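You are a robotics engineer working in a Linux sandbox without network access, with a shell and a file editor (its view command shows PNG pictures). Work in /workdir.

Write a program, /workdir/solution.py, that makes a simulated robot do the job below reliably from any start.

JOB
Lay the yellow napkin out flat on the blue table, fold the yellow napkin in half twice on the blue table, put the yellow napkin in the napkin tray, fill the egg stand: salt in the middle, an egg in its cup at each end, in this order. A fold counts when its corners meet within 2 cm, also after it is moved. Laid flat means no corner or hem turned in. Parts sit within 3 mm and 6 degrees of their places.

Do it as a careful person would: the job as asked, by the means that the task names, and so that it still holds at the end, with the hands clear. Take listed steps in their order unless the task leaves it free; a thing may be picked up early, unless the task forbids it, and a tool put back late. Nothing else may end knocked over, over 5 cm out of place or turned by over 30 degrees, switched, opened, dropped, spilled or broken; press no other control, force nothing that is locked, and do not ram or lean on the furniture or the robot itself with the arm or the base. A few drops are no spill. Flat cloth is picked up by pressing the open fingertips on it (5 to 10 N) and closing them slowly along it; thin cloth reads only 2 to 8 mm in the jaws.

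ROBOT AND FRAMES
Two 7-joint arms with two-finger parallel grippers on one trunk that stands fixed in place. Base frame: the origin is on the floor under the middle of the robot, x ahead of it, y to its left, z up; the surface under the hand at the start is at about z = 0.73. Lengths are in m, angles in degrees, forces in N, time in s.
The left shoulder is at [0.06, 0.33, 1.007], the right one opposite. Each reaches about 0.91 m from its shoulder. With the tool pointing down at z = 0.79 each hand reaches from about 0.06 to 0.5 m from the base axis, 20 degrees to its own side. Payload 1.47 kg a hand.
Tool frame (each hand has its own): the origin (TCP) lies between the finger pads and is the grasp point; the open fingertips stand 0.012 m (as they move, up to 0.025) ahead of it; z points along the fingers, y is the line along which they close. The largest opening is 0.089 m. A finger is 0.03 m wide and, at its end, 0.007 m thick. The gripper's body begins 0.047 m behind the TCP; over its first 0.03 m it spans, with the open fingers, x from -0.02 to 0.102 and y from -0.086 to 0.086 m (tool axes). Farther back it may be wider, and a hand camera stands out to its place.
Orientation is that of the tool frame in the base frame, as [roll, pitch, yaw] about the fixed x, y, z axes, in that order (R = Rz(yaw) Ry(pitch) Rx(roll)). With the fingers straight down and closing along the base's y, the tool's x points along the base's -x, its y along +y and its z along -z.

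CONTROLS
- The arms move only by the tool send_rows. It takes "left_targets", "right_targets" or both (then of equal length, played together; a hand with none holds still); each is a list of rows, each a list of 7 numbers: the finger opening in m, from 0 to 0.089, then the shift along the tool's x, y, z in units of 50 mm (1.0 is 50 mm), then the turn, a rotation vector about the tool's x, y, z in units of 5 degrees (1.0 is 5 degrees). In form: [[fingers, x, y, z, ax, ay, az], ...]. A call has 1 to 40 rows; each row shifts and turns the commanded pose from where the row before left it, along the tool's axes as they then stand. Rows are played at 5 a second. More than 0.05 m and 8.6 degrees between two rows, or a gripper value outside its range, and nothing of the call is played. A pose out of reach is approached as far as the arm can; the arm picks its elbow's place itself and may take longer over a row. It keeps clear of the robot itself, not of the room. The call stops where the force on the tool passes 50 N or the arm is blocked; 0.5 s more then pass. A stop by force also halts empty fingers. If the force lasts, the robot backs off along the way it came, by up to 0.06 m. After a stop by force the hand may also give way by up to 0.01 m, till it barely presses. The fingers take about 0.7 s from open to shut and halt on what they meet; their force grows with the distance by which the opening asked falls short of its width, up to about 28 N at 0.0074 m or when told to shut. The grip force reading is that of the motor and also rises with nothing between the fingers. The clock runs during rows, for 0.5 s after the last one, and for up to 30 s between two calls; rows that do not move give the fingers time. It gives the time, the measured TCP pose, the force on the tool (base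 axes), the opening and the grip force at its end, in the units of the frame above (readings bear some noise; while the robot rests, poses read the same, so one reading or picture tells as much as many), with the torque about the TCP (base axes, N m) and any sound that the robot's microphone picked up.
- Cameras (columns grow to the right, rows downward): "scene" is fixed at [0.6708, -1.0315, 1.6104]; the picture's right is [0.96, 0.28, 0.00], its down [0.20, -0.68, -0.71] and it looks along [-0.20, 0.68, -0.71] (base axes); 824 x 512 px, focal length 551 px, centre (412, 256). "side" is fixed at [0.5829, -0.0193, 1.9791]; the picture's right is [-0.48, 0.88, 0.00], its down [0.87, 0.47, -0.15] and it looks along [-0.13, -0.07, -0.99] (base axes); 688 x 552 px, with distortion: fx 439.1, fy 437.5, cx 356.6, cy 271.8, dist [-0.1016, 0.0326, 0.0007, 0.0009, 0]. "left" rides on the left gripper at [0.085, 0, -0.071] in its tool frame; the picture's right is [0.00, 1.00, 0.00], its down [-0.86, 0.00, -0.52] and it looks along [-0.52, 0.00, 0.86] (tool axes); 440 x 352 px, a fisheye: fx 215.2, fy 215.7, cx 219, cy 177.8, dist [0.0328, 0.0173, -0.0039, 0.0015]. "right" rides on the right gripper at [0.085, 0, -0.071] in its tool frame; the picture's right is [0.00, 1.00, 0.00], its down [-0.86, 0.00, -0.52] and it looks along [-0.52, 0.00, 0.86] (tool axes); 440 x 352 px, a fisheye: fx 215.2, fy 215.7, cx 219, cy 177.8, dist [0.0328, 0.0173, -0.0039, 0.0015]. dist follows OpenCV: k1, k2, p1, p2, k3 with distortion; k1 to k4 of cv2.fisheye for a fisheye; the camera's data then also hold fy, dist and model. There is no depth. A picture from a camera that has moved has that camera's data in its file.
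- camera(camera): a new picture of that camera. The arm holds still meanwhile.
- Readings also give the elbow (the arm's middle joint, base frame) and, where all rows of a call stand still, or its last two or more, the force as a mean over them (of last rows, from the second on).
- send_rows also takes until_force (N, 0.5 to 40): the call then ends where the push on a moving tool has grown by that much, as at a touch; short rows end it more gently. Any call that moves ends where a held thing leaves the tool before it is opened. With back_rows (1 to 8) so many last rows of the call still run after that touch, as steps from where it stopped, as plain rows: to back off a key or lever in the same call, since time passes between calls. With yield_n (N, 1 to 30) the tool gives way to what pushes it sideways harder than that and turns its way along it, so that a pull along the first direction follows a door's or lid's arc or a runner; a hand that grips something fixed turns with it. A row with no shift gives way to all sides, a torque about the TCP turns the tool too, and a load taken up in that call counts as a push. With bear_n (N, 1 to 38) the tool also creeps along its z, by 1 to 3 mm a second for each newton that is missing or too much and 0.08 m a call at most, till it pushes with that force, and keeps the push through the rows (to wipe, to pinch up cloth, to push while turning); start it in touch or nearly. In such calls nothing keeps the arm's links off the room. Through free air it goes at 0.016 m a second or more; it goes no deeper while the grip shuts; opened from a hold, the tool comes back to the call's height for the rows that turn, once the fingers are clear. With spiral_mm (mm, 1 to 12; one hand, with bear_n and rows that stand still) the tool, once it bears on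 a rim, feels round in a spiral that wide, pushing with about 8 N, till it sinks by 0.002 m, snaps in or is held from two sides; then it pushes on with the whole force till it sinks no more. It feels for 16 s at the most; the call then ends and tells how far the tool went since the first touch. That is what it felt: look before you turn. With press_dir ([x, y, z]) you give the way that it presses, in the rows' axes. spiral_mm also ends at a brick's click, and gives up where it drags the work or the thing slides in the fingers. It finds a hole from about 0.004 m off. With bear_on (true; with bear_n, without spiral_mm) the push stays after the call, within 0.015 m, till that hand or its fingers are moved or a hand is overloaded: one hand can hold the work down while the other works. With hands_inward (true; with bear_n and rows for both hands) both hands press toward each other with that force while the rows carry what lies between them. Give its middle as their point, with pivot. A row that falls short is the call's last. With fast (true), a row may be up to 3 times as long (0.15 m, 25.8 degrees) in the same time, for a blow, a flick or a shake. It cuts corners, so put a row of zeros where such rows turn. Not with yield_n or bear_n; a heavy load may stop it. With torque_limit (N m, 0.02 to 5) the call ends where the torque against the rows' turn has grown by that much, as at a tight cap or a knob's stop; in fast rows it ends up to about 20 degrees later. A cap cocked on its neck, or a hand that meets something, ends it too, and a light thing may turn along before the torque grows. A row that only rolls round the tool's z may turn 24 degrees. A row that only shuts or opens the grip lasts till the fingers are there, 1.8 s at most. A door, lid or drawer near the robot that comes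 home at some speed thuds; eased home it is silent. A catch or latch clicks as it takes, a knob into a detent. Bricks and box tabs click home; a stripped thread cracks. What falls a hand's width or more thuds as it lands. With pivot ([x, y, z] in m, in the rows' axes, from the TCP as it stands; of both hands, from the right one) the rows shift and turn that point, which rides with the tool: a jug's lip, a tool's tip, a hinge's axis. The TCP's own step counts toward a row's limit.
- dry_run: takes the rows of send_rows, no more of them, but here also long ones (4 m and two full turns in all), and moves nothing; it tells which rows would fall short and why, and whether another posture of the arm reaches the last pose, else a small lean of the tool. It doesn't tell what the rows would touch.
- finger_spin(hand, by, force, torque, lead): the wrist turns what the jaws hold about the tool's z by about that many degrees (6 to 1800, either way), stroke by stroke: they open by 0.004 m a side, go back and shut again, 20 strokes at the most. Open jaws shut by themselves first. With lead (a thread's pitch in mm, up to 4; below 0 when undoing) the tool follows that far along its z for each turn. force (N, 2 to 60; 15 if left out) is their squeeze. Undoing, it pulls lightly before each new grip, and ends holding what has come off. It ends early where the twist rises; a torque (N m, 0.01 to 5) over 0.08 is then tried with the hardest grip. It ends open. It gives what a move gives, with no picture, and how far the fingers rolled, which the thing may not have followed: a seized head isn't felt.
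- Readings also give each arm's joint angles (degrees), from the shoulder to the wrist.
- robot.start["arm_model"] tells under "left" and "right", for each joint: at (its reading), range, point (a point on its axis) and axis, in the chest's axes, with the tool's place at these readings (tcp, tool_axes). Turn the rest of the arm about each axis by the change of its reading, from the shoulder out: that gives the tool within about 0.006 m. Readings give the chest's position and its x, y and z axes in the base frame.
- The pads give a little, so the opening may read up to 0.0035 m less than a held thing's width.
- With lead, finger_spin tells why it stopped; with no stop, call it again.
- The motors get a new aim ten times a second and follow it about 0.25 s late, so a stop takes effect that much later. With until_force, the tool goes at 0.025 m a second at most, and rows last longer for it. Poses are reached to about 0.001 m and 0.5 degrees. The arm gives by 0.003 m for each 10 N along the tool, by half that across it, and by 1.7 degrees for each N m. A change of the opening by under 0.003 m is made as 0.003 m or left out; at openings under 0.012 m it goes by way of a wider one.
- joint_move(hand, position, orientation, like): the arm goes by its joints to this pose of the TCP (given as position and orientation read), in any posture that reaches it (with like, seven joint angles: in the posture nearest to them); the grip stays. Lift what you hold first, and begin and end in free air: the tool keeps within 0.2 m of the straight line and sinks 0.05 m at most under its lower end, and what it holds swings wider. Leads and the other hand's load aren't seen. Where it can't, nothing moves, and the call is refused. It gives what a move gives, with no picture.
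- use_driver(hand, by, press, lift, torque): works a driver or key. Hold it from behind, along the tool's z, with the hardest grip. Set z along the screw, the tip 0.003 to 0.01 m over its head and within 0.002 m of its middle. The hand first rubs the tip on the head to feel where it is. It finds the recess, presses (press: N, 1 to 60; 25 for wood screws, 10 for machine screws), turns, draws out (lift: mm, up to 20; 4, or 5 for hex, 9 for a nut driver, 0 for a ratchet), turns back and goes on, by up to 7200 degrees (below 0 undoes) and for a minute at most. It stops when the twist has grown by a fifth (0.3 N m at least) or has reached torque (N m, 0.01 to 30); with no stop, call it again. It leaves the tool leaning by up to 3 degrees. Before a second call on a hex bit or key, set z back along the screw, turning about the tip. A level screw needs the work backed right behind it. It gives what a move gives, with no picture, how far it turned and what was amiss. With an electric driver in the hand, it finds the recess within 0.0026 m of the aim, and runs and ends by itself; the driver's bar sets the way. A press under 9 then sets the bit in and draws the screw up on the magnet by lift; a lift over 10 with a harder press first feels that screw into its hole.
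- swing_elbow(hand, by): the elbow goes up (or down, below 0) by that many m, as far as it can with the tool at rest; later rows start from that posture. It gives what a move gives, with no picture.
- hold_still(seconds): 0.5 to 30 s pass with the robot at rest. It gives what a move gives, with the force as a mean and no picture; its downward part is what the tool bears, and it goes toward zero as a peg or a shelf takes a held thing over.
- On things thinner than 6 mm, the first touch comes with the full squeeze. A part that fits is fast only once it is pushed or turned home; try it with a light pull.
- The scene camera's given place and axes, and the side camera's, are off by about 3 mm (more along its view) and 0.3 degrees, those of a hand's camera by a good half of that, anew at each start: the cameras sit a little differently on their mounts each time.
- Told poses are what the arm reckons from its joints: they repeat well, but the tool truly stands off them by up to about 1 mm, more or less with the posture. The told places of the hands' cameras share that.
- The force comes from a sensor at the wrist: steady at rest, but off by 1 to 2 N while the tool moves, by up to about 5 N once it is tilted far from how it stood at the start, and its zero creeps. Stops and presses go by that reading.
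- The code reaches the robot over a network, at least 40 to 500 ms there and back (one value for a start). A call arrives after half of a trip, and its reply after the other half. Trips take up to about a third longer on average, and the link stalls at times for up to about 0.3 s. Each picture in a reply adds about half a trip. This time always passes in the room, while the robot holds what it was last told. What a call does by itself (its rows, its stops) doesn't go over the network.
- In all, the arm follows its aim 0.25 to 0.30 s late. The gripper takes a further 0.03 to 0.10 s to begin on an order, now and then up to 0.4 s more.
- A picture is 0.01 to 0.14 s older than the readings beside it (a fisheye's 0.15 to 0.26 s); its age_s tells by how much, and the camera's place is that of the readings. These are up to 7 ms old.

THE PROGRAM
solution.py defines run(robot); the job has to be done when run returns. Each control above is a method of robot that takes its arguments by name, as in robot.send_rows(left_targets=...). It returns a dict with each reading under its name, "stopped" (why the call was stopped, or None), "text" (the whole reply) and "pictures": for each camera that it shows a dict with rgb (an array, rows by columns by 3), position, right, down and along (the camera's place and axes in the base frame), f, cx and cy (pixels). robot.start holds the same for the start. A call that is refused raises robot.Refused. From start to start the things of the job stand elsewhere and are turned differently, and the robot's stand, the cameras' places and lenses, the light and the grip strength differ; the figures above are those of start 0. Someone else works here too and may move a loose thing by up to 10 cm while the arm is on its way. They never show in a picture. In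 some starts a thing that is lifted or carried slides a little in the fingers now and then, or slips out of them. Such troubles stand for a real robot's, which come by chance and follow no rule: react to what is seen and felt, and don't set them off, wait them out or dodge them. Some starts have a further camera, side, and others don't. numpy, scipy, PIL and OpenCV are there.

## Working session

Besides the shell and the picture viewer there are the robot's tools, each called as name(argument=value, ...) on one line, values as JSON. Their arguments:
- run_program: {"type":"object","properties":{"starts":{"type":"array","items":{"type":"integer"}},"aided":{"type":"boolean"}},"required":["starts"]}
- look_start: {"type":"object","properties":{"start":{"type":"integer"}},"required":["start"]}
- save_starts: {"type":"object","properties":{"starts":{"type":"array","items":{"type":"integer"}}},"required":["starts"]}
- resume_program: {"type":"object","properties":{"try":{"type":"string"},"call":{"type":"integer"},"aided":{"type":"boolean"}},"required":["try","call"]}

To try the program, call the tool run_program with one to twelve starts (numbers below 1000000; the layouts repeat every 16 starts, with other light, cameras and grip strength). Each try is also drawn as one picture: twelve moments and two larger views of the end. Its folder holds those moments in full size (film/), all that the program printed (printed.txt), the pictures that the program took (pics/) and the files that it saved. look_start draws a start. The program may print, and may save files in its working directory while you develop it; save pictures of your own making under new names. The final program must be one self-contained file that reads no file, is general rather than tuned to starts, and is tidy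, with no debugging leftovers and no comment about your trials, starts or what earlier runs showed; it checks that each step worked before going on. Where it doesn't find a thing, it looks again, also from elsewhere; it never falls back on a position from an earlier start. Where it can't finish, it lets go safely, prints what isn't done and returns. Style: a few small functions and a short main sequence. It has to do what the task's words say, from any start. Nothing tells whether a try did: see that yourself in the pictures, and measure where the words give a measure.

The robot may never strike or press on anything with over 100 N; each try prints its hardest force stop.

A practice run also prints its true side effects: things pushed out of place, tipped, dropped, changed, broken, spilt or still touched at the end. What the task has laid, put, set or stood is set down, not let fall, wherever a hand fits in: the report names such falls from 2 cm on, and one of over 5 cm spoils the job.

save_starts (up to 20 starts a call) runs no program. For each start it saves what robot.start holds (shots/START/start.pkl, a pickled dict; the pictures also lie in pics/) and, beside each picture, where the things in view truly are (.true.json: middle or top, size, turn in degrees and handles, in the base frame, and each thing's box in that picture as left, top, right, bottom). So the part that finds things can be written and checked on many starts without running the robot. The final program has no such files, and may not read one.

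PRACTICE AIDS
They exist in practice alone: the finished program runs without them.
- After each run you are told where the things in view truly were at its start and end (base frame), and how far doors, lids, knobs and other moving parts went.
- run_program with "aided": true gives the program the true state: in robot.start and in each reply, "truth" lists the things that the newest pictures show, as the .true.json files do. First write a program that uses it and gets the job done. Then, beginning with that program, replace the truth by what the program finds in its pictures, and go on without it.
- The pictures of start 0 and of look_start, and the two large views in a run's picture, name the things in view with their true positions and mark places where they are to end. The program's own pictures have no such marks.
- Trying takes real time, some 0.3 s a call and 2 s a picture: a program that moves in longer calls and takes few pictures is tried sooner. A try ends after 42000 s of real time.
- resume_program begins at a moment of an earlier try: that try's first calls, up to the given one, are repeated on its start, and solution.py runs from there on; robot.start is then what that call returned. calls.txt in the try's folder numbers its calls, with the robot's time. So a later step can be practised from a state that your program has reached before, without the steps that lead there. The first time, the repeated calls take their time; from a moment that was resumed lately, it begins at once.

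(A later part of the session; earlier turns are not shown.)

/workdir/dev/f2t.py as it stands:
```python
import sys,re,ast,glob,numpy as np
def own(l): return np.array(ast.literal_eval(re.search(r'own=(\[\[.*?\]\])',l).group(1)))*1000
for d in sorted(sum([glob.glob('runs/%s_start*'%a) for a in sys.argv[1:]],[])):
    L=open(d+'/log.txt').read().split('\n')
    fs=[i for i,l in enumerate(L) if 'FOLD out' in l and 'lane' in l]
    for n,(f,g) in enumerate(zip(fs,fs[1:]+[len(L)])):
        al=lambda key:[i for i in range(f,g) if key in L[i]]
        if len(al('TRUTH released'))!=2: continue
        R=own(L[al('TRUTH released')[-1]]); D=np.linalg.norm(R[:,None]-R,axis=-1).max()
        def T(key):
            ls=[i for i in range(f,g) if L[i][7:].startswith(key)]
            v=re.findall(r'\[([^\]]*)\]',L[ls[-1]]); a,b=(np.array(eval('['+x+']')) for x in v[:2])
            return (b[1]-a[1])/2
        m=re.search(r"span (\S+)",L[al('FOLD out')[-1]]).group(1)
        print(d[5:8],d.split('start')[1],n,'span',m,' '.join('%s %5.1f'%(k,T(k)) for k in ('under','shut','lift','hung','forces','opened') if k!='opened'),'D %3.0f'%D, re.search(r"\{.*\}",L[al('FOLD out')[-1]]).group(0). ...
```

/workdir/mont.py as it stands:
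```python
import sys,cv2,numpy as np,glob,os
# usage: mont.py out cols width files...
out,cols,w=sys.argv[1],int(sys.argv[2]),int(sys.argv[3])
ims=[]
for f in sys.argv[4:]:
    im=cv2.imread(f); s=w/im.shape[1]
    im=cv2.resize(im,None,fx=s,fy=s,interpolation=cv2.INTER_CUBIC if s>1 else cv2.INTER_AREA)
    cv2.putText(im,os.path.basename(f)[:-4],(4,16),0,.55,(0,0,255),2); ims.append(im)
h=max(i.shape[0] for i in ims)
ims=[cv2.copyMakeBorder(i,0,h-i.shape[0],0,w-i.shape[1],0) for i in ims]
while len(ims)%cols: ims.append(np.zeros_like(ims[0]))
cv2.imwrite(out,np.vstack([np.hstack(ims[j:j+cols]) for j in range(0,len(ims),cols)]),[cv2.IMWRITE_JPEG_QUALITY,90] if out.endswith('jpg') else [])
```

```bash
cd /workdir && grep -v "changed by as much" runs/062_start212/log.txt | cut -c1-170 | head -90
```

```text
   1.7 WOUND right [-105.0, 56.0, 145.0, 130.0, -29.0, 98.0, -132.0] [13.0, 0.0, 0.0, 110.0, 0.0, 70.0, -167.0] [-0.0002, 0.0, -0.0009]
   6.0 UNWOUND right [47.0, -44.0, -22.0, 132.0, -15.0, 90.0, -150.0]
  13.7 rim salt 0 0.826 [-2.2187, 1.5046]
  17.8 rim salt 0 0.822 [-1.051, -0.2572]
  17.8 lens [0.1286, 0.5255, 0.0]
  17.8 PATCH [0.601, -0.109] 0 front 0.416 tray [0.7184, -0.4235] 14.416
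  21.1 seen 1 egg [0.4766, -0.0366] 0.730  0 0.940 err [0.6, -0.6]
  24.8 still 0.931 [-0.3037, 0.7098]
  29.9 picked egg 0.041 13.900 [-0.0008, -0.0006, -0.0002]
  31.8 STOP stopped in row 6 (left hand): the held thing left the tool
  43.0 seen 2 egg [0.5229, 0.008] 0.730 lying 44 0.877 err [-1.1, -2.0]
  46.7 still 0.635 [0.9586, 1.4095]
  51.6 picked egg 0.042 13.800 [-0.0005, -0.0, -0.0001]
  59.8 lower egg [0.0, 0.0, 0.0] [0.902, 0.1876, 0.0] 0.042
  71.9 seen 3 cup [0.5587, 0.0497] 0.730  0 0.732 err [0.7, -0.3]
  75.4 still 0.719 [0.3438, 1.7306]
  79.6 picked cup 0.051 21.900 [0.0, -0.0001, 0.0003]
  82.0 STOP stopped in row 9 (left hand): the held thing left the tool
  92.9 seen 4 cup [0.4906, 0.0751] 0.730 lying 201 0.646 err [-17.4, -5.9]
  96.2 seen 5 cup [0.4826, 0.0802] 0.730 lying 192 0.582 err [-25.4, -0.8]
  99.6 seen 6 cup [0.4902, 0.0774] 0.730  0 0.535 err [-17.8, -3.6]
 104.9 still 0.444 [9.3547, -2.406]
 108.4 seen 7 cup [0.4826, 0.0808] 0.730 lying 192 0.594 err [-25.4, -0.2]
 111.1 still 0.675 [4.6468, -8.6955]
 113.7 seen 8 cup [0.4896, 0.0779] 0.730  0 0.532 err [-18.4, -3.1]
 118.7 still 0.429 [9.9091, -2.6113]
 125.8 seen 9 cup [0.4904, 0.075] 0.730 lying 200 0.646 err [-17.6, -6.0]
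 128.7 seen 10 cup [0.4828, 0.0804] 0.730 lying 192 0.593 err [-25.2, -0.6]
 131.8 seen 11 cup [0.4898, 0.0775] 0.730  0 0.532 err [-18.2, -3.5]
 137.1 still 0.430 [9.704, -2.6847]
 140.5 seen 12 cup [0.4823, 0.0805] 0.730 lying 192 0.592 err [-25.7, -0.5]
 143.4 still 0.687 [4.824, -8.3728]
 145.8 seen 13 cup [0.4895, 0.0776] 0.730  0 0.528 err [-18.5, -3.4]
 151.3 still 0.440 [9.88, -2.9885]
 158.7 seen 14 cup [0.4905, 0.0747] 0.730 lying 202 0.645 err [-17.5, -6.3]
 161.6 seen 15 cup [0.4824, 0.0807] 0.730 lying 192 0.596 err [-25.6, -0.3]
 164.9 seen 16 cup [0.4893, 0.0777] 0.730  0 0.525 err [-18.7, -3.3]
 170.3 still 0.443 [10.1816, -2.6284]
 173.7 seen 17 cup [0.4827, 0.0803] 0.730 lying 192 0.583 err [-25.3, -0.7]
 176.3 still 0.687 [4.6971, -8.3227]
 179.1 seen 18 cup [0.4897, 0.0779] 0.730  0 0.525 err [-18.3, -3.1]
 184.4 still 0.438 [9.8776, -2.7302]
 191.7 seen 19 cup [0.49, 0.0751] 0.730 lying 201 0.617 err [-18.0, -5.9]
 195.0 seen 20 cup [0.4825, 0.0804] 0.730 lying 192 0.587 err [-25.5, -0.6]
 198.2 seen 21 cup [0.4899, 0.0775] 0.730  0 0.537 err [-18.1, -3.5]
 203.3 still 0.433 [9.4335, -2.765]
 206.8 seen 22 cup [0.4827, 0.0805] 0.730 lying 192 0.585 err [-25.3, -0.5]
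 210.2 still 0.684 [4.5659, -8.3094]
 212.7 seen 23 cup [0.4893, 0.0779] 0.730  0 0.528 err [-18.7, -3.1]
 217.8 still 0.435 [9.8144, -2.8779]
 224.9 seen 24 cup [0.4908, 0.0751] 0.730 lying 201 0.639 err [-17.2, -5.9]
 228.3 seen 25 cup [0.4827, 0.0805] 0.730 lying 192 0.581 err [-25.3, -0.5]
 231.6 seen 26 cup [0.4895, 0.0778] 0.730  0 0.533 err [-18.5, -3.2]
 236.9 still 0.435 [9.6922, -2.7461]
 240.3 seen 27 cup [0.4826, 0.0805] 0.730 lying 192 0.580 err [-25.4, -0.5]
 243.2 still 0.690 [4.6522, -8.3985]
 245.7 seen 28 cup [0.4894, 0.0781] 0.730  0 0.542 err [-18.6, -2.9]
 250.9 still 0.430 [10.023, -3.1591]
 258.2 seen 29 cup [0.49, 0.0748] 0.730 lying 202 0.622 err [-18.0, -6.2]
 261.1 seen 30 cup [0.4825, 0.0808] 0.730 lying 192 0.586 err [-25.5, -0.2]
 264.4 seen 31 cup [0.4894, 0.0779] 0.730  0 0.523 err [-18.6, -3.1]
 269.4 still 0.441 [10.1967, -2.7797]
 272.8 seen 32 cup [0.4824, 0.0804] 0.730 lying 192 0.584 err [-25.6, -0.6]
 275.8 still 0.692 [4.8741, -7.9657]
 278.2 seen 33 cup [0.4897, 0.0779] 0.730  0 0.530 err [-18.3, -3.1]
 283.5 still 0.440 [9.6197, -3.0611]
 290.4 seen 34 cup [0.49, 0.0749] 0.730 lying 201 0.628 err [-18.0, -6.1]
 293.8 seen 35 cup [0.4826, 0.0801] 0.730 lying 192 0.588 err [-25.4, -0.9]
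 296.7 still 0.692 [4.5295, -7.7495]
 299.2 seen 36 cup [0.4897, 0.0777] 0.730  0 0.539 err [-18.3, -3.3]
 304.4 still 0.443 [9.6881, -2.8696]
 307.8 seen 37 cup [0.4827, 0.0802] 0.730 lying 192 0.574 err [-25.3, -0.8]
 310.6 still 0.698 [4.7944, -7.9703]
 314.0 TRUTH end apart 206 own=[[0.671, -0.238, 0.731], [0.616, -0.306, 0.732], [0.579, -0.185, 0.731], [0.68, -0.11, 0.731]] top=0.808 open=0.18
 325.9 rim salt 0 0.831 [-3.1335, 0.3227]
 328.6 seen 38 salt [0.6312, 0.2722] 0.730  0 0.789 err [0.2, 0.2]
 332.6 still 0.670 [-0.1671, -0.1337]
 337.5 picked salt 0.030 16.200 [-0.0003, -0.0003, 0.0007]
 345.5 lower salt [0.0, 0.0, 0.0] [0.0794, -0.5771, 0.5993] 0.030
 351.9 sits salt True 0.957 [-0.0073, -0.4568] shaker[0,-1]z0.741t0
 351.9 SEAT salt 0 True shaker[0,-1]z0.741t0
 354.4 rim cup 1 0.847 [-0.7793, -0.1941]
 357.2 seen 39 cup [0.4901, 0.075] 0.730 lying 201 0.625 err [-17.9, -6.0]
 360.4 seen 40 cup [0.4827, 0.0803] 0.730 lying 192 0.581 err [-25.3, -0.7]
 363.4 seen 41 cup [0.4893, 0.0781] 0.730  0 0.543 err [-18.7, -2.9]
 368.6 still 0.432 [10.4257, -3.26]
 371.8 seen 42 cup [0.4823, 0.0805] 0.730 lying 192 0.592 err [-25.7, -0.5]
 374.5 still 0.687 [4.8225, -8.1619]
 377.0 seen 43 cup [0.4894, 0.0775] 0.730  0 0.537 err [-18.6, -3.5]
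 381.9 still 0.437 [9.8611, -2.4997]
```

```bash
cd /workdir && cat src/d_things.py && grep -v "changed by as much" runs/062_start215/log.txt | awk '$1>430' | cut -c1-150 | head -70
```

```text
# ---------------------------------------------------------------- finding the rigid things

BLOCKS = {'tray': (0.245, 0.245, 0.028), 'stand': (0.192, 0.068, 0.02), 'holder': (0.128, 0.056, 0.02)}
PROFILES = {                                              # (radius, height) from the foot up
    'cup': [(0.018, 0), (0.018, 0.008), (0.009, 0.014), (0.009, 0.019), (0.019, 0.026), (0.0235, 0.035), (0.025, 0.047)],
    'salt': [(0.014, 0), (0.0155, 0.002), (0.0155, 0.048), (0.011, 0.052), (0.011, 0.061)],
    'egg': [(0.021 * np.sin(t) * (1 + 0.1 * np.cos(t)), 0.028 * (1 - np.cos(t))) for t in np.linspace(0, np.pi, 21)]}
RADIUS = {'cup': 0.025, 'egg': 0.021, 'salt': 0.0155}
WIDEST = {'cup': 0.047, 'egg': 0.028, 'salt': 0.049}      # height of the outline that is seen from above
WAIST = {'cup': 0.045, 'egg': 0.025, 'salt': 0.038}       # where the pads take a thing
LYING_TILT = {'cup': 80, 'egg': 92, 'salt': 90}
SEATS = {('holder', 'egg'): TABLE + 0.004, ('stand', 'salt'): TABLE + 0.0105,
         ('stand', 'cup'): TABLE + 0.0105, ('stand', 'egg'): TABLE + 0.035}
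CIRCLE = np.array([heading(a) for a in range(0, 360, 4)])


def box(centre, size, yaw):
    a, b = heading(yaw) * size[0] / 2, heading(yaw + 90) * size[1] / 2
    return np.asarray(centre[:2]) + np.array([a + b, b - a, -a - b, a - b])


BODIES = {**{kind: np.array([at(r * way, z) for r, z in rings for way in CIRCLE[::3]]) for kind, rings in PROFILES.items()},
          **{kind: np.array([at(p, z) for p in box((0, 0), size, 0) for z in (0, size[2])]) for kind, size in BLOCKS.items()}}


def height(kind):
    return BODIES[kind][:, 2].max()


class Thing:
    """A thing's kind and the place of its waist. A lying thing's yaw is the way in which its top lies."""

    def __init__(self, kind, xy, yaw=0.0, foot=TABLE, lying=False):
        self.kind, self.xy, self.yaw, self.foot, self.lying = kind, np.array(xy, float), yaw, foot, lying

    def axes(self):
        return turn(UP, self.yaw) @ turn((0, 1, 0), LYING_TILT[self.kind] if self.lying else 0)

    def waist(self):
        return at(self.xy, self.foot + (RADIUS[self.kind] if self.lying else WAIST.get(self.kind, 0)))

    def body(self):
        return (BODIES[self.kind] - UP * WAIST.get(self.kind, 0)) @ self.axes().T + self.waist()

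    def top(self):
        return self.foot + (2 * RADIUS[self.kind] if self.lying else height(self.kind))

    def gap(self, points):
        """Distance of points on the table from this thing."""
        if self.kind in BLOCKS:
            return gap(box(self.xy, BLOCKS[self.kind], self.yaw), points)
        if self.lying:
            middle = self.xy + heading(self.yaw) * (height(self.kind) / 2 - WAIST[self.kind])
            return gap(box(middle, (height(self.kind), 2 * RADIUS[self.kind]), self.yaw), points)
        return np.linalg.norm(points - self.xy, axis=-1) - RADIUS[self.kind]


def gap(polygon, points):
    """Distance of points from a convex counterclockwise polygon; below 0 inside it."""
    edges = np.roll(polygon, -1, 0) - polygon
    offsets = np.asarray(points)[..., None, :] - polygon
    share = np.clip((offsets * edges).sum(-1) / (edges ** 2).sum(-1), 0, 1)
    distance = np.linalg.norm(offsets - share[..., None] * edges, axis=-1).min(-1)
    return np.where((cross(edges, offsets) > 0).all(-1), -distance, distance)


def ramp(value, low, high):
    return np.clip((value - low) / (high - low), 0, 1)


def likeness(view, kind):
    """How much each place in the view has this kind's colour, from 0 to 1."""
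    red, yellow, light = view.red, view.yellow, view.light
    brown = ramp(red, 0.1, 0.35) * ramp(yellow - 1.35 * red, 0.25, 0.05)
    pale = ramp(light, -0.55, -0.25) * ramp(red, 0.38, 0.28) * ramp(yellow, 0.45, 0.33)

    def with_gloss(blue):
        shine = cv2.morphologyEx(light, cv2.MORPH_TOPHAT, disc(5))
        return np.maximum(blue, ramp(shine, 0.15, 0.35) * ramp(red, 0.3, 0.2) * cv2.dilate(blue, disc(7)))
    return {'tray': lambda: brown * ramp(light, -1.6, -1.1) * ramp(yellow - red, -0.15, 0),
            'stand': lambda: brown * ramp(light, -0.1, -0.45),
            'egg': lambda: ramp(red, 0.2, 0.36) * ramp(yellow - red, 0.22, 0.1) * ramp(light, -0.65, -0.35),
            'holder': lambda: ramp(yellow, 0.04, 0.17) * ramp(light, -1.1, -0.8) * ramp(yellow - red, 0.25, 0.15),
            'salt': lambda: pale * ramp(red + yellow, 0.05, 0.2),
            'cup': lambda: with_gloss(ramp(-yellow, 0.03, 0.2) * ramp(light, -2.2, -1.7) * ramp(light, 0.1, -0.2))}[kind]()


def spot(view, colour, kind, allowed):
    """How well a patch of this colour has the kind's size and shape at best, and the thing at that place in the view."""
    shrink = lambda image: cv2.resize(image.astype(np.float32), None, fx=0.25, fy=0.25, interpolation=cv2.INTER_AREA)
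    xy, colour, allowed = shrink(view.xy), shrink(colour), shrink(allowed) > 0.5
    half = int(max(BLOCKS.get(kind, [0.05])) * 0.71 / (4 * view.cell)) + 4
    offsets = 4 * view.cell * (np.moveaxis(np.indices((2 * half + 1,) * 2), 0, -1) - half)
    choices = []
    for yaw in range(0, {'tray': 90, 'stand': 180, 'holder': 180}.get(kind, 1), 5):
        distance = Thing(kind, (0, 0), yaw).gap(offsets)
        inside, around = distance < 0, (distance > 0.006) & (distance < 0.016)
        score = allowed * cv2.filter2D(colour, -1, inside / inside.sum() - 0.6 * around / around.sum(), borderType=cv2.BORDER_CONSTANT)
        choices.append((score.max(), Thing(kind, xy.reshape(-1, 2)[score.argmax()], yaw)))
    return best(choices)


def climb(merit, start, steps):
    """The highest merit near these values, and the values that give it."""
    count = len(start)
    result = optimize.minimize(lambda v: -merit(start + v * steps), np.zeros(count), method='Nelder-Mead', options=dict(
        initial_simplex=np.r_[np.zeros((1, count)), np.eye(count)] - 0.25, xatol=0.03, fatol=1e-3))
    return -result.fun, start + result.x * steps


def normals(ring):
    along = np.roll(ring, -1, 0) - np.roll(ring, 1, 0)
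    return along[:, ::-1] * [1, -1] / np.linalg.norm(along, axis=1, keepdims=True)


def refine(view, colour, thing):
    """The thing shifted and turned till its silhouette lies on the colour's border, with the contrast there."""
    def placed(pose):
        return Thing(thing.kind, pose[:2], pose[2], thing.foot, thing.lying)

    def contrast(pose):
        ring = resample(view.silhouette(placed(pose).body()), 120)
        steps = normals(ring) * depth * np.array([0.3, 0.65, 1])[:, None, None]
        return np.mean(view.sample(colour, ring - steps) - view.sample(colour, ring + steps))
    pose = np.r_[thing.xy, thing.yaw]
    for depth in (0.009, 0.003):
        merit, pose = climb(contrast, pose, depth * np.array([0.5, 0.5, 400]))
    return merit, placed(pose)


def settle(view, colour, rough, others):
    """Turns a place in the view into one on the table, or in a hole of the holder or the stand."""
    def standing_on(foot):
        shift = (view.lens[:2] - rough.xy) * (foot + 0.6 * height(rough.kind) - view.z) / (view.lens[2] - view.z)
        return Thing(rough.kind, rough.xy + shift, rough.yaw, foot)
    seats = [(hole, SEATS[block.kind, rough.kind]) for block in others if (block.kind, rough.kind) in SEATS for hole in holes(block)]
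    foot = next((foot for hole, foot in seats if np.linalg.norm(standing_on(foot).xy - hole) < 0.018), TABLE)
    return refine(view, colour, standing_on(foot))[1]


def holes(block):
    return [block.xy + offset * heading(block.yaw % 180) for offset in {'holder': (-0.037, 0.037), 'stand': (0, -0.064, 0.064)}[block.kind]]


def find(view, kinds, allowed, known=()):
    """Finds these kinds one after the other, each in what the earlier ones leave unexplained."""
    found = list(known)
    napkin = morph(napkin_mask(view), cv2.MORPH_DILATE, 3)
    for kind in kinds:
        colour = likeness(view, kind) * ~napkin * (allowed | (kind != 'tray'))
        rest = colour.copy()
        for other in found:
            if (other.kind, kind) not in SEATS and not ({kind, other.kind} == {'egg', 'cup'} and other.foot > TABLE):
                rest[view.covered(view.silhouette(other.body()), 0.003)] = 0
        match, thing = spot(view, rest, kind, allowed)
        if match > (0.2 if kind == 'stand' else 0.3):
            found.append(settle(view, rest if kind == 'salt' else colour, thing, found))
    return found[len(known):]


def colour_planes(view):
    return np.stack([2 * view.red, 2 * view.yellow, view.light])


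def fit_outline(view, ring, pose):
    """Lays a closed outline onto the view's edges; gives how much of it lies on them, and its x, y and yaw."""
    ring, outward = ring @ [1, 1j], normals(ring) @ [1, 1j]
    grid = np.mgrid[-1:1:13j, -1:1:13j, -1:1:7j].reshape(3, -1).T
    for blur, reach, swing in ((0.002, 0.014, 45), (0.001, 0.004, 12), (0.0007, 0.0015, 4)):
        size = blur / view.cell
        slopes = sum(way * size * ndimage.gaussian_filter(colour_planes(view), (0, size, size), order) for way, order in ((1, (0, 1, 0)), (1j, (0, 0, 1))))
        slopes *= ~morph(view.light < -3.5, cv2.MORPH_DILATE, round(3 * size) + 3)
        poses = pose + grid * (reach, reach, swing)
        spin = np.exp(1j * np.radians(poses[:, 2:]))
        cells = np.round(((poses[:, :2] - view.origin) @ [[1], [1j]] + spin * ring) / view.cell)
        across = (slopes[:, cells.real.astype(int), cells.imag.astype(int)] / (spin * outward)).real
        merit = np.tanh(np.linalg.norm(across, axis=0) / 0.14).mean(1)
        pose = poses[merit.argmax()]
    return merit.max(), pose


def fit_circle(pic, xy, z, radius):
    """How clearly a level circle shows near this place, and its centre."""
    view = Overhead(pic, xy, 0.06, z, 0.0005)
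    merit, pose = fit_outline(view, radius * CIRCLE, np.r_[xy, 0])
    rings = (radius + np.arange(-0.004, 0.003, 0.0005))[:, None, None] * CIRCLE
    sharpness = lambda centre: sum((np.diff(view.sample(plane, centre + rings).mean(1)) ** 2).sum() for plane in colour_planes(view))
    return merit, climb(sharpness, pose[:2], 0.0015)[1]


def fit_from_above(pic, rough, floor):
    """The thing fitted closely, standing where it was seen or lying on this floor, with the merit of the fit."""
    kind, lowered = rough.kind, height(rough.kind) / 2 - WAIST[rough.kind]
    merit, centre = fit_circle(pic, rough.xy, rough.foot + WIDEST[kind], RADIUS[kind])
    choices = [(merit + 0.06, Thing(kind, centre, foot=rough.foot))]
    view = Overhead(pic, rough.xy, 0.06, floor + RADIUS[kind] + 0.002, 0.0005)
    side = np.array(PROFILES[kind])[:, ::-1] - (height(kind) / 2, 0)
    for yaw in range(0, 360, 90):
        merit, pose = fit_outline(view, resample(np.r_[side * (1, -1), side[::-1]], 90), np.r_[rough.xy, yaw])
        choices.append((merit, Thing(kind, pose[:2] - lowered * heading(pose[2]), pose[2], floor, lying=True)))
    return best(choices)


def table_edges(pic):
    """The x of the table's front edge and the y of its left edge."""
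    view = Overhead(pic, (0.5, 0.1), np.array([0.35, 0.5]), cell=0.002)
    blue, napkin = (np.abs(view.red + view.yellow) < 0.16) & (view.light > -0.8), morph(napkin_mask(view), cv2.MORPH_DILATE, 1)
    labels, count = ndimage.label(morph(blue, cv2.MORPH_OPEN, 2) | napkin)
    if count == 0:
        raise Failed('the blue table is not in view')
    table = (labels == np.bincount(labels[labels > 0]).argmax()) & (morph(blue, cv2.MORPH_OPEN, 7) | napkin)
    front = np.percentile(table.argmax(0)[table.any(0)], 40)
    left = np.percentile((table.shape[1] - 1 - table[:, ::-1].argmax(1))[table.any(1)], 80)
    return view.origin + view.cell * np.array([front + 3, left])
 431.5 still 0.786 [0.3194, -3.2322]
 435.9 picked cup 0.052 22.100 [0.0002, 0.0002, -0.0001]
 444.2 lower cup [0.0, 0.0, 0.0] [-0.5311, -0.2168, 0.3004] 0.052
 452.1 sits cup True 0.975 [-0.4384, -0.4714] cup[-1,63]z0.741t0 cup[0,-64]z0.741t0 shaker[1,0]z0.741t0
 452.1 SEAT cup 2 True cup[-1,63]z0.741t0 cup[0,-64]z0.741t0 shaker[1,0]z0.741t0
 454.4 rim egg 1 0.967 [-0.9295, 0.6613]
 456.8 seen 26 egg [0.5387, 0.1398] 0.730 lying 135 0.924 err [2.7, -2.2]
 460.2 still 0.802 [2.5305, -2.596]
 464.6 picked egg 0.041 13.800 [-0.0003, -0.0003, -0.0002]
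 473.8 lower egg [0.0, 0.0, 0.0] [0.1097, -0.7311, 0.0994] 0.041
 481.6 seen 27 egg [0.4921, 0.0194] 0.730 lying -3 0.913 err [-2.9, 0.4]
 484.7 still 0.504 [10.4158, 0.3085]
 487.2 seen 28 egg [0.4919, 0.0193] 0.730 lying -3 0.917 err [-3.1, 0.3]
 490.3 still 0.541 [9.5104, 0.0885]
 492.8 seen 29 egg [0.4921, 0.0192] 0.730 lying -3 0.912 err [-2.9, 0.2]
 495.9 still 0.512 [10.0991, 0.5075]
 495.9 SEAT egg 1 False cup[-1,63]z0.741t0 cup[0,-64]z0.741t0 shaker[1,0]z0.741t0
 503.1 rim egg 1 0.965 [0.5762, -1.2616]
 505.7 seen 30 egg [0.492, 0.0197] 0.730 lying -3 0.915 err [-3.0, 0.7]
 508.2 still 0.796 [3.9205, -0.714]
 512.6 picked egg 0.041 12.800 [-0.0005, -0.0003, 0.0004]
 517.9 lower egg [0.0, 0.0, 0.0] [0.4415, 0.6653, -0.0993] 0.041
 524.1 seen 31 egg [0.4922, 0.0209] 0.730 lying 0 0.914 err [-2.8, -0.1]
 527.3 still 0.525 [9.4771, 0.3512]
 529.7 seen 32 egg [0.4921, 0.0207] 0.730 lying 1 0.914 err [-2.9, -0.3]
 533.4 still 0.526 [9.6859, 0.9726]
 535.9 seen 33 egg [0.4921, 0.0207] 0.730 lying 1 0.913 err [-2.9, -0.3]
 538.8 still 0.525 [10.1227, 1.3077]
 538.8 SEAT egg 1 False cup[-1,63]z0.741t0 cup[0,-64]z0.741t0 shaker[1,0]z0.741t0
 546.0 rim egg 1 0.965 [-0.419, -1.1273]
 548.6 seen 34 egg [0.4921, 0.0208] 0.730 lying 1 0.911 err [-2.9, -0.2]
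 551.1 still 0.747 [4.721, 0.1211]
 555.5 picked egg 0.041 13.500 [-0.0004, 0.0005, 0.0004]
 560.9 lower egg [0.0, 0.0, 0.0] [0.9539, -0.6002, 0.0] 0.041
 567.3 seen 35 egg [0.4923, 0.0192] 0.730 lying -3 0.915 err [-3.7, 0.2]
 570.4 still 0.531 [9.6943, 0.6298]
 572.9 seen 36 egg [0.4927, 0.0193] 0.730 lying -1 0.913 err [-3.3, 0.3]
 576.1 still 0.533 [9.8538, 0.7943]
 578.6 seen 37 egg [0.4925, 0.0196] 0.730 lying -3 0.916 err [-3.5, 0.6]
 581.7 still 0.524 [9.6491, 0.1098]
 581.7 SEAT egg 1 False cup[-1,63]z0.741t0 cup[0,-64]z0.741t0 shaker[1,0]z0.741t0
 588.9 rim egg 1 0.967 [0.4431, -0.8242]
 591.5 seen 38 egg [0.4923, 0.0197] 0.730 lying -3 0.913 err [-3.7, 0.7]
 593.8 still 0.770 [4.4835, -0.3948]
 598.2 picked egg 0.041 12.800 [0.0004, -0.0004, 0.0007]
 603.5 lower egg [0.0, 0.0, 0.0] [0.3507, -0.7292, -0.0993] 0.041
 609.9 seen 39 egg [0.4924, 0.0194] 0.730 lying 0 0.911 err [-2.6, 0.4]
 613.6 still 0.525 [9.6488, 0.555]
 616.1 seen 40 egg [0.4921, 0.0195] 0.730 lying 3 0.913 err [-2.9, 0.5]
 619.2 still 0.534 [10.2211, 1.4872]
 621.7 seen 41 egg [0.4923, 0.0196] 0.730 lying 1 0.912 err [-2.7, 0.6]
 624.8 still 0.529 [9.9161, 0.905]
 624.8 SEAT egg 1 False cup[-1,63]z0.741t0 cup[0,-64]z0.741t0 shaker[1,0]z0.741t0
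 632.0 rim egg 1 0.963 [0.7143, -1.1421]
 634.6 seen 42 egg [0.4923, 0.0198] 0.730 lying 0 0.911 err [-2.7, 0.8]
 637.1 still 0.755 [4.4708, -0.4432]
 641.6 picked egg 0.041 13.800 [0.0004, -0.0001, -0.0006]
 646.9 lower egg [0.0, 0.0, 0.0] [0.3589, 0.0, -0.1] 0.041
 652.5 seen 43 egg [0.4921, 0.0205] 0.730 lying 0 0.913 err [-2.9, 0.5]
 656.2 still 0.522 [9.8165, 0.8472]
 658.7 seen 44 egg [0.4923, 0.0203] 0.730 lying 1 0.912 err [-2.7, 0.3]
 661.8 still 0.536 [9.5834, 1.3105]
 664.3 seen 45 egg [0.4922, 0.0204] 0.730 lying 0 0.911 err [-2.8, 0.4]
 667.5 still 0.511 [10.8401, 0.7539]
 667.5 SEAT egg 1 False cup[-1,63]z0.741t0 cup[0,-64]z0.741t0 shaker[1,0]z0.741t0
 670.5 TRUTH end apart 8 own=[[0.633, -0.329, 0.74], [0.627, -0.327, 0.74], [0.633, -0.329, 0.742], [0.629, -0.333, 0.737]] top=0.762 open=0.25
```

```bash
cd /workdir && ls runs/062_start212 | head -20; ls runs/062_start212/pics | head -30; python3 mont.py v/m.jpg 3 420 runs/062_start212/thing_03.png runs/062_start212/thing_04.png runs/062_start212/thing_06.png
```

```text
calls.txt
film
film.png
log.txt
pics
printed.txt
solution.py
thing_01.png
thing_02.png
thing_03.png
thing_04.png
thing_05.png
thing_06.png
thing_07.png
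thing_08.png
thing_09.png
thing_10.png
thing_11.png
thing_12.png
thing_13.png
000_left.json
000_left.png
000_right.json
000_right.png
000_scene.json
000_scene.png
000_side.json
000_side.png
004_left.json
004_left.png
006_left.json
006_left.png
007_right.json
007_right.png
010_left.json
010_left.png
012_left.json
012_left.png
015_left.json
015_left.png
017_left.json
017_left.png
025_left.json
025_left.png
028_left.json
028_left.png
030_left.json
030_left.png
041_left.json
041_left.png
```

View /workdir/v/m.jpg

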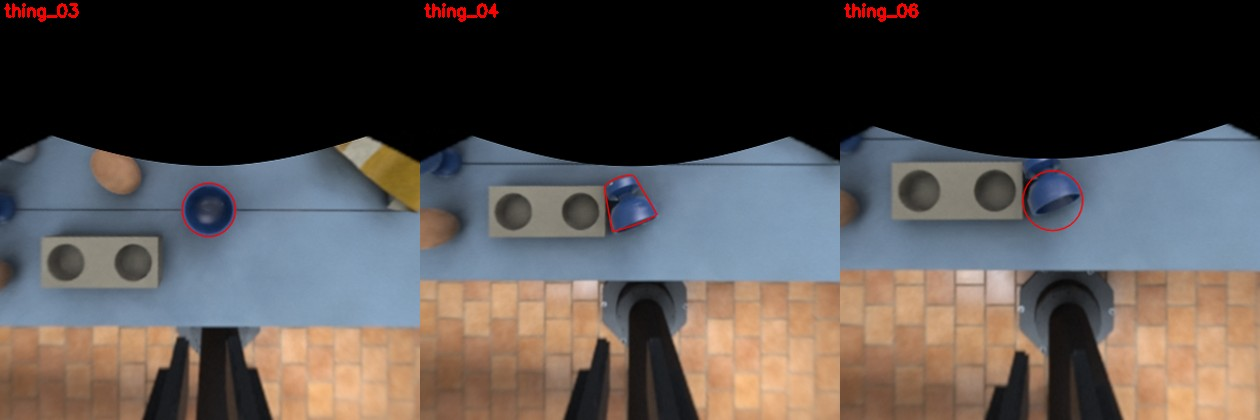

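```bash
cd /workdir && python3 dev/f1e.py 062 | cut -c1-200; python3 dev/f2f.py 062 | cut -c1-200; python3 dev/f2t.py 062 | cut -c1-110; for s in 211 214; do echo == $s; grep -v "changed by as much" runs/062_start$s/log.txt | awk '/OVERHANG/{p=1} p' | grep -E "over |FOLD out|TRUTH|corners|tips|STOP|BLOCK" | head -14 | cut -c1-210; done; echo == 219; grep -v "changed by as much" runs/062_start219/log.txt | awk '/FOLD out/{p=1} p' | grep -vE "joints|quad|POSTURE" | head -20 | cut -c1-230
```

```text
per side (L|R): held-corner z before; lower z at look; seen-true lower(along); tips-lower(look); lower drag(along,lat); held-tips; top-lower (along,lat,z top,z low); after slide top-lower
062 208 0 |   4  14   0 ;  -1  24 ;   1   0 -25 ;  -2   2  11   0 ;  -1   2 |  10   0   4 ;   0  21 ; -10  -3 -34 ;  -3   6  13   3 ;  -2   5
062 210 0 |  11  10   4 ;  -2  23 ;  -1   1 -14 ;  10   6   3   0 ;  10   7 |   0   0   0 ;   0  21 ;   0   0 -20 ;   1   5   1   0 ;   1   5
062 211 0 |  14   0   0 ;   2  26 ;   0   0 -23 ;   3   0   3   0 ;   4   1 |   0   0   5 ;  -4  17 ;  -2  -0 -16 ;   3  15   2   5 ;   3  16
062 214 0 |   0   0   1 ;   0  24 ;  -5   1 -18 ;  11   0   1   0 ;   8   4 |   0  24   0 ;  -1  21 ;   0   0 -16 ;   5  -0   1   0 ;   5   0
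062 215 0 |   0  10   0 ;   3  27 ;  -2   0  -9 ;  20  -6   2   0 ;  20  -6 |   0   0   0 ;   3  24 ;   0   0 -24 ;   0   2   2   0 ;   0   3
062 216 0 |   0  20   0 ;   1  25 ;  -1   3 -18 ;   8   7  12   0 ;   9   9 |   6   7   0 ;   0  21 ;  -8  -2 -17 ;  12  13  13   0 ;  12  14
062 217 0 |   9   0  15 ;  -4  22 ; -12   2 -28 ;   5   2   7   8 ;   5   2 |   0   1   8 ;  -4  16 ;  -2   1 -20 ;  -2   4   9   7 ;  -1   4
062 219 0 |   0   0   4 ; nan  49 ;   0   0 -18 ;  31 -83   5   4 ; nan nan |   0   0-122 ; nan  63 ;   2   1  -8 ;  53  -1   0-123 ; nan nan
062 221 0 |   0   0   0 ;   0  25 ;   0  -1 -18 ;   7   1   0   0 ;   6   2 |   0   0   4 ;  -2  18 ;  -1  -1 -15 ;   4  -4   4   3 ;   4  -3
062 222 0 |   8   3   6 ;  -0  25 ;  -2   2 -18 ;   8  -6  22   6 ;   9  -5 |   0   8   5 ;  -1  20 ;   2   0 -10 ;   8  -2   2   7 ;   8  -2
062 223 0 |  12   4   0 ;   1  26 ;   0   0 -21 ;   4  -7  13   0 ;   5  -6 |   8  21   0 ;  -0  21 ;  -7  -2 -19 ;   9  -1   1   0 ;   9   0
median    |   4   3   0 ;   0  25 ;  -1   0 -18 ;   8   0   5   0 ;   7   2 |   0   0   0 ;  -0  21 ;  -1   0 -17 ;   4   2   2   0 ;   4   4
sd        |   5   7   4 ;   2   7 ;   3   1   5 ;   8  24   6   3 ;   5   5 |   4   8  36 ;   2  13 ;   4   1   7 ;  15   6   5  36 ;   4   6
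before: NR,FR rel (front, left edge) | width shut | look: NL-seen FL-seen | drag NL FL | released rel. seen: NL FL NR FR | D
062 208 0  -24   1  -4  -24  -3 -11 | 2.7 2.1 |    7   5   4   14  -5  19 |    7   6   0 ;    9   1   9 ;    5  -1  14 ;    4   2  13 ;   16    1
062 215 0  -22  -1  -4  -24  -2  -6 | 3.3 1.9 |   11 -18  11   11   6  13 |    8 -10   0 ;   10   8   0 ;   14  12   3 ;    6   8   1 ;   24   -3
062 217 0  -32  -9   0  -30 -10 -16 | 4.9 1.7 |    3  -8   3    5   5   0 |   -5  -6   1 ;   -4   9   0 ;   10  11   3 ;   -2   4   2 ;   23   -6
062 221 0  -32  -5  -2  -20   1 -15 | 4.8 2.4 |    9   1   4    2   0   4 |    9   2   0 ;    2   0   0 ;    6   5   5 ;    3   8   4 ;    9    0
062 222 0  -28 -10   2  -14  -1 -20 | 5.3 1.9 |   12   6   0    8   2   9 |   11   6   0 ;    6   3   2 ;   10  15   8 ;   21  -1   6 ;   19    5
062 223 0  -32 -13   3   -8  -2 -22 | 3.6 2.0 |    8  -7   0    7   1   7 |    8  -7  -1 ;    7   1   0 ;    5  -9   3 ;   15  -6   2 ;   11   -4
D<30 n=6   -28  -6  -1  -20  -3 -15 |         |    8  -4   4    8   2   9 |    6  -2   0 ;    5   4   2 ;    8   5   6 ;    8   3   5 ;
D<30 n=6     4   5   3    7   3   5 |         |    3   8   4    4   4   6 |    5   6   1 ;    5   4   3 ;    3   8   4 ;    8   5   4 ;
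062 208 0 span 0.086 under   0.5 shut   4.6 lift   3.4 hung   1.2 forces   0.0 D  16 {: 48, : 55} 0.080
062 210 0 span 0.076 under  -0.2 shut   7.2 lift   7.9 hung   0.1 forces  -0.2 D  30 {: 48, : 55} 0.080
062 211 0 span 0.089 under   0.1 shut   4.9 lift   3.3 hung   0.0 forces   0.0 D 164 {: 48, : 55} 0.080
062 214 0 span 0.089 under  -0.1 shut   1.5 lift   0.3 hung   0.2 forces   0.1 D 240 {: 48, : 55} 0.080
062 215 0 span 0.088 under  -0.3 shut   5.3 lift   5.3 hung   2.3 forces  -0.0 D  24 {: 48, : 55} 0.080
062 216 0 span 0.087 under  -0.1 shut   2.5 lift  -0.2 hung   0.1 forces   0.6 D  31 {: 48, : 55} 0.080
062 217 0 span 0.085 under   0.0 shut   5.2 lift   3.9 hung   0.8 forces  -0.2 D  23 {: 48, : 55} 0.080
062 221 0 span 0.084 under  -0.1 shut   7.7 lift   8.2 hung   0.9 forces   0.0 D   9 {: 48, : 55} 0.080
062 222 0 span 0.084 under   0.3 shut   7.4 lift   8.9 hung   1.0 forces  -0.3 D  19 {: 48, : 55} 0.080
062 223 0 span 0.087 under  -0.9 shut   5.2 lift   5.6 hung   0.0 forces  -0.3 D  11 {: 48, : 55} 0.080
== 211
 345.4 TRUTH slid apart 325 own=[[0.619, -0.114, 0.735], [0.62, -0.109, 0.731], [0.296, -0.103, 0.708], [0.305, -0.108, 0.721]] top=0.745 open=0.49
 347.9 over [0.0281, 0.0302]
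 352.4 FOLD out 0.080 {'left': 48, 'right': 55} [0.2975, -0.1905] span 0.089
 352.4 TRUTH before apart 325 own=[[0.619, -0.114, 0.735], [0.62, -0.109, 0.731], [0.296, -0.103, 0.708], [0.305, -0.108, 0.721]] top=0.745 open=0.49
 364.7 TRUTH shut apart 315 own=[[0.619, -0.114, 0.735], [0.62, -0.109, 0.731], [0.305, -0.112, 0.745], [0.307, -0.115, 0.763]] top=0.763 open=0.48
 371.1 TRUTH hung apart 378 own=[[0.279, -0.121, 0.741], [0.241, -0.198, 0.704], [0.272, -0.283, 0.902], [0.262, -0.118, 1.073]] top=1.073 open=0.13
 377.5 corners [0.3732, -0.1212] None expected [[0.3475, -0.1096], [0.3475, -0.2564]]
 377.5 TRUTH look apart 177 own=[[0.376, -0.115, 0.736], [0.336, -0.183, 0.731], [0.51, -0.213, 0.733], [0.438, -0.117, 0.823]] top=0.823 open=0.32
 380.7 tips [[0.3835, -0.1616, 0.7463], [0.3832, -0.2418, 0.7457]] [0.0017, 0.0017]
 384.5 TRUTH released apart 164 own=[[0.376, -0.114, 0.734], [0.336, -0.183, 0.731], [0.498, -0.205, 0.742], [0.389, -0.121, 0.736]] top=0.759 open=0.3
 388.5 TRUTH end apart 164 own=[[0.376, -0.114, 0.734], [0.336, -0.183, 0.731], [0.498, -0.205, 0.742], [0.389, -0.121, 0.736]] top=0.759 open=0.3
 553.9 TRUTH end apart 164 own=[[0.376, -0.114, 0.734], [0.336, -0.183, 0.731], [0.498, -0.205, 0.742], [0.389, -0.121, 0.736]] top=0.759 open=0.3
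== 214
 324.9 TRUTH slid apart 329 own=[[0.345, -0.001, 0.712], [0.673, -0.009, 0.733], [0.671, -0.001, 0.731], [0.363, -0.004, 0.704]] top=0.742 open=0.49
 327.2 over [0.0293, 0.03]
 331.3 FOLD out 0.080 {'left': 48, 'right': 55} [0.3475, -0.089] span 0.089
 331.3 TRUTH before apart 329 own=[[0.345, -0.001, 0.712], [0.673, -0.009, 0.733], [0.671, -0.001, 0.731], [0.363, -0.004, 0.704]] top=0.742 open=0.49
 343.2 TRUTH shut apart 329 own=[[0.346, -0.007, 0.766], [0.673, -0.009, 0.733], [0.671, -0.001, 0.731], [0.354, -0.008, 0.704]] top=0.766 open=0.49
 349.2 TRUTH hung apart 396 own=[[0.307, -0.01, 1.084], [0.311, 0.031, 0.754], [0.329, -0.08, 0.695], [0.325, -0.211, 0.907]] top=1.084 open=0.11
 355.5 corners [0.4131, 0.0247] None expected [[0.3975, -0.0075], [0.3975, -0.1556]]
 355.5 TRUTH look apart 252 own=[[0.477, -0.01, 0.827], [0.423, 0.022, 0.741], [0.368, -0.129, 0.731], [0.598, -0.159, 0.731]] top=0.827 open=0.38
 358.5 tips [[0.4236, -0.0157, 0.7457], [0.423, -0.0959, 0.7464]] [0.0015, 0.0015]
 362.3 TRUTH released apart 240 own=[[0.43, 0.032, 0.745], [0.423, 0.025, 0.737], [0.368, -0.129, 0.731], [0.574, -0.16, 0.758]] top=0.772 open=0.35
 365.6 TRUTH end apart 240 own=[[0.43, 0.032, 0.745], [0.423, 0.025, 0.737], [0.368, -0.129, 0.731], [0.574, -0.16, 0.758]] top=0.772 open=0.35
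 541.9 TRUTH end apart 240 own=[[0.43, 0.032, 0.745], [0.423, 0.025, 0.737], [0.368, -0.129, 0.731], [0.574, -0.16, 0.758]] top=0.772 open=0.35
== 219
 239.1 FOLD out 0.040 lane [0.3695, -0.059] 0 span 0.297
 239.1 TRUTH before apart 473 own=[[0.758, -0.188, 0.731], [0.425, -0.182, 0.731], [0.429, 0.152, 0.731], [0.759, 0.132, 0.731]] top=0.744 open=0.96
 251.1 pinch [('l', [0.455, 0.133], 270, [0.0, 0.0]), ('r', [0.453, -0.163], -270, [0.0, 0.0])] [0.0015, 0.0083] [0.0015, 0.0083]
 254.6 TRUTH hung apart 451 own=[[0.331, -0.225, 0.735], [0.325, -0.219, 1.056], [0.327, 0.104, 1.044], [0.339, 0.1, 0.737]] top=1.059 open=0.09
 254.6 hung [0.1, -0.1, -0.2] [0.2, 0.0, -0.1]
 256.4 stretched 0.298 [0.0015, 0.0]
 261.2 corners None None expected [[0.3995, 0.108], [0.3995, -0.226]]
 261.2 TRUTH early apart 337 own=[[0.361, 0.106, 0.609], [0.416, 0.106, 0.731], [0.582, 0.106, 0.864], [0.375, 0.187, 0.735]] top=0.874 open=0.31
 264.6 corners None None expected [[0.3995, 0.108], [0.3995, -0.226]]
 264.6 TRUTH look apart 258 own=[[0.36, 0.106, 0.609], [0.416, 0.106, 0.731], [0.492, 0.104, 0.831], [0.375, 0.187, 0.735]] top=0.841 open=0.29
 268.0 tips [[0.4231, 0.0898, 0.748], [0.4209, -0.2075, 0.7476]] [0.0015, 0.0]
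 268.0 forces [-0.1, -0.2, 0.1] [0.0, 0.2, 0.3] [0.03, -0.02, -0.02] [-0.01, 0.0, 0.01] [-0.0005, -0.0002, 0.0] [0.0005, 0.0004, -0.0004]
 269.5 opened [0.0001, 0.0002, 0.0002] [0.0003, -0.0002, -0.0003] [0.3, -0.2, 0.0] [0.0, 0.0, 0.3]
 271.5 TRUTH released apart 151 own=[[0.362, 0.107, 0.608], [0.415, 0.106, 0.731], [0.405, 0.104, 0.736], [0.375, 0.187, 0.735]] top=0.758 open=0.28
 274.8 view 16 0.258 [0.165, 0.122, 0.182, 0.192] [4.0, 1.0, 1.0, 1.0] own=[[0.362, 0.107, 0.608], [0.415, 0.106, 0.731], [0.405, 0.104, 0.736], [0.375, 0.187, 0.735]] top=0.758 open=0.28
 277.6 view 17 0.272 [0.195, 0.24, 0.144, 0.145] [10.0, 23.0, 33.0, 0.0] own=[[0.362, 0.107, 0.608], [0.415, 0.106, 0.731], [0.405, 0.104, 0.736], [0.375, 0.187, 0.735]] top=0.758 open=0.28
 277.6 HALF 0.083 [0.1952, 0.2401, 0.1441, 0.1454] [0.0096, 0.0229, 0.0334, 0.0002]
 277.6 QUARTER 0.072 [0.1952, 0.2401, 0.1441, 0.1454] [0.0096, 0.0229, 0.0334, 0.0002]
 277.6 FLAW 0.072 0.024
 277.6 TRUTH end apart 151 own=[[0.362, 0.107, 0.608], [0.415, 0.106, 0.731], [0.405, 0.104, 0.736], [0.375, 0.187, 0.735]] top=0.758 open=0.28
```

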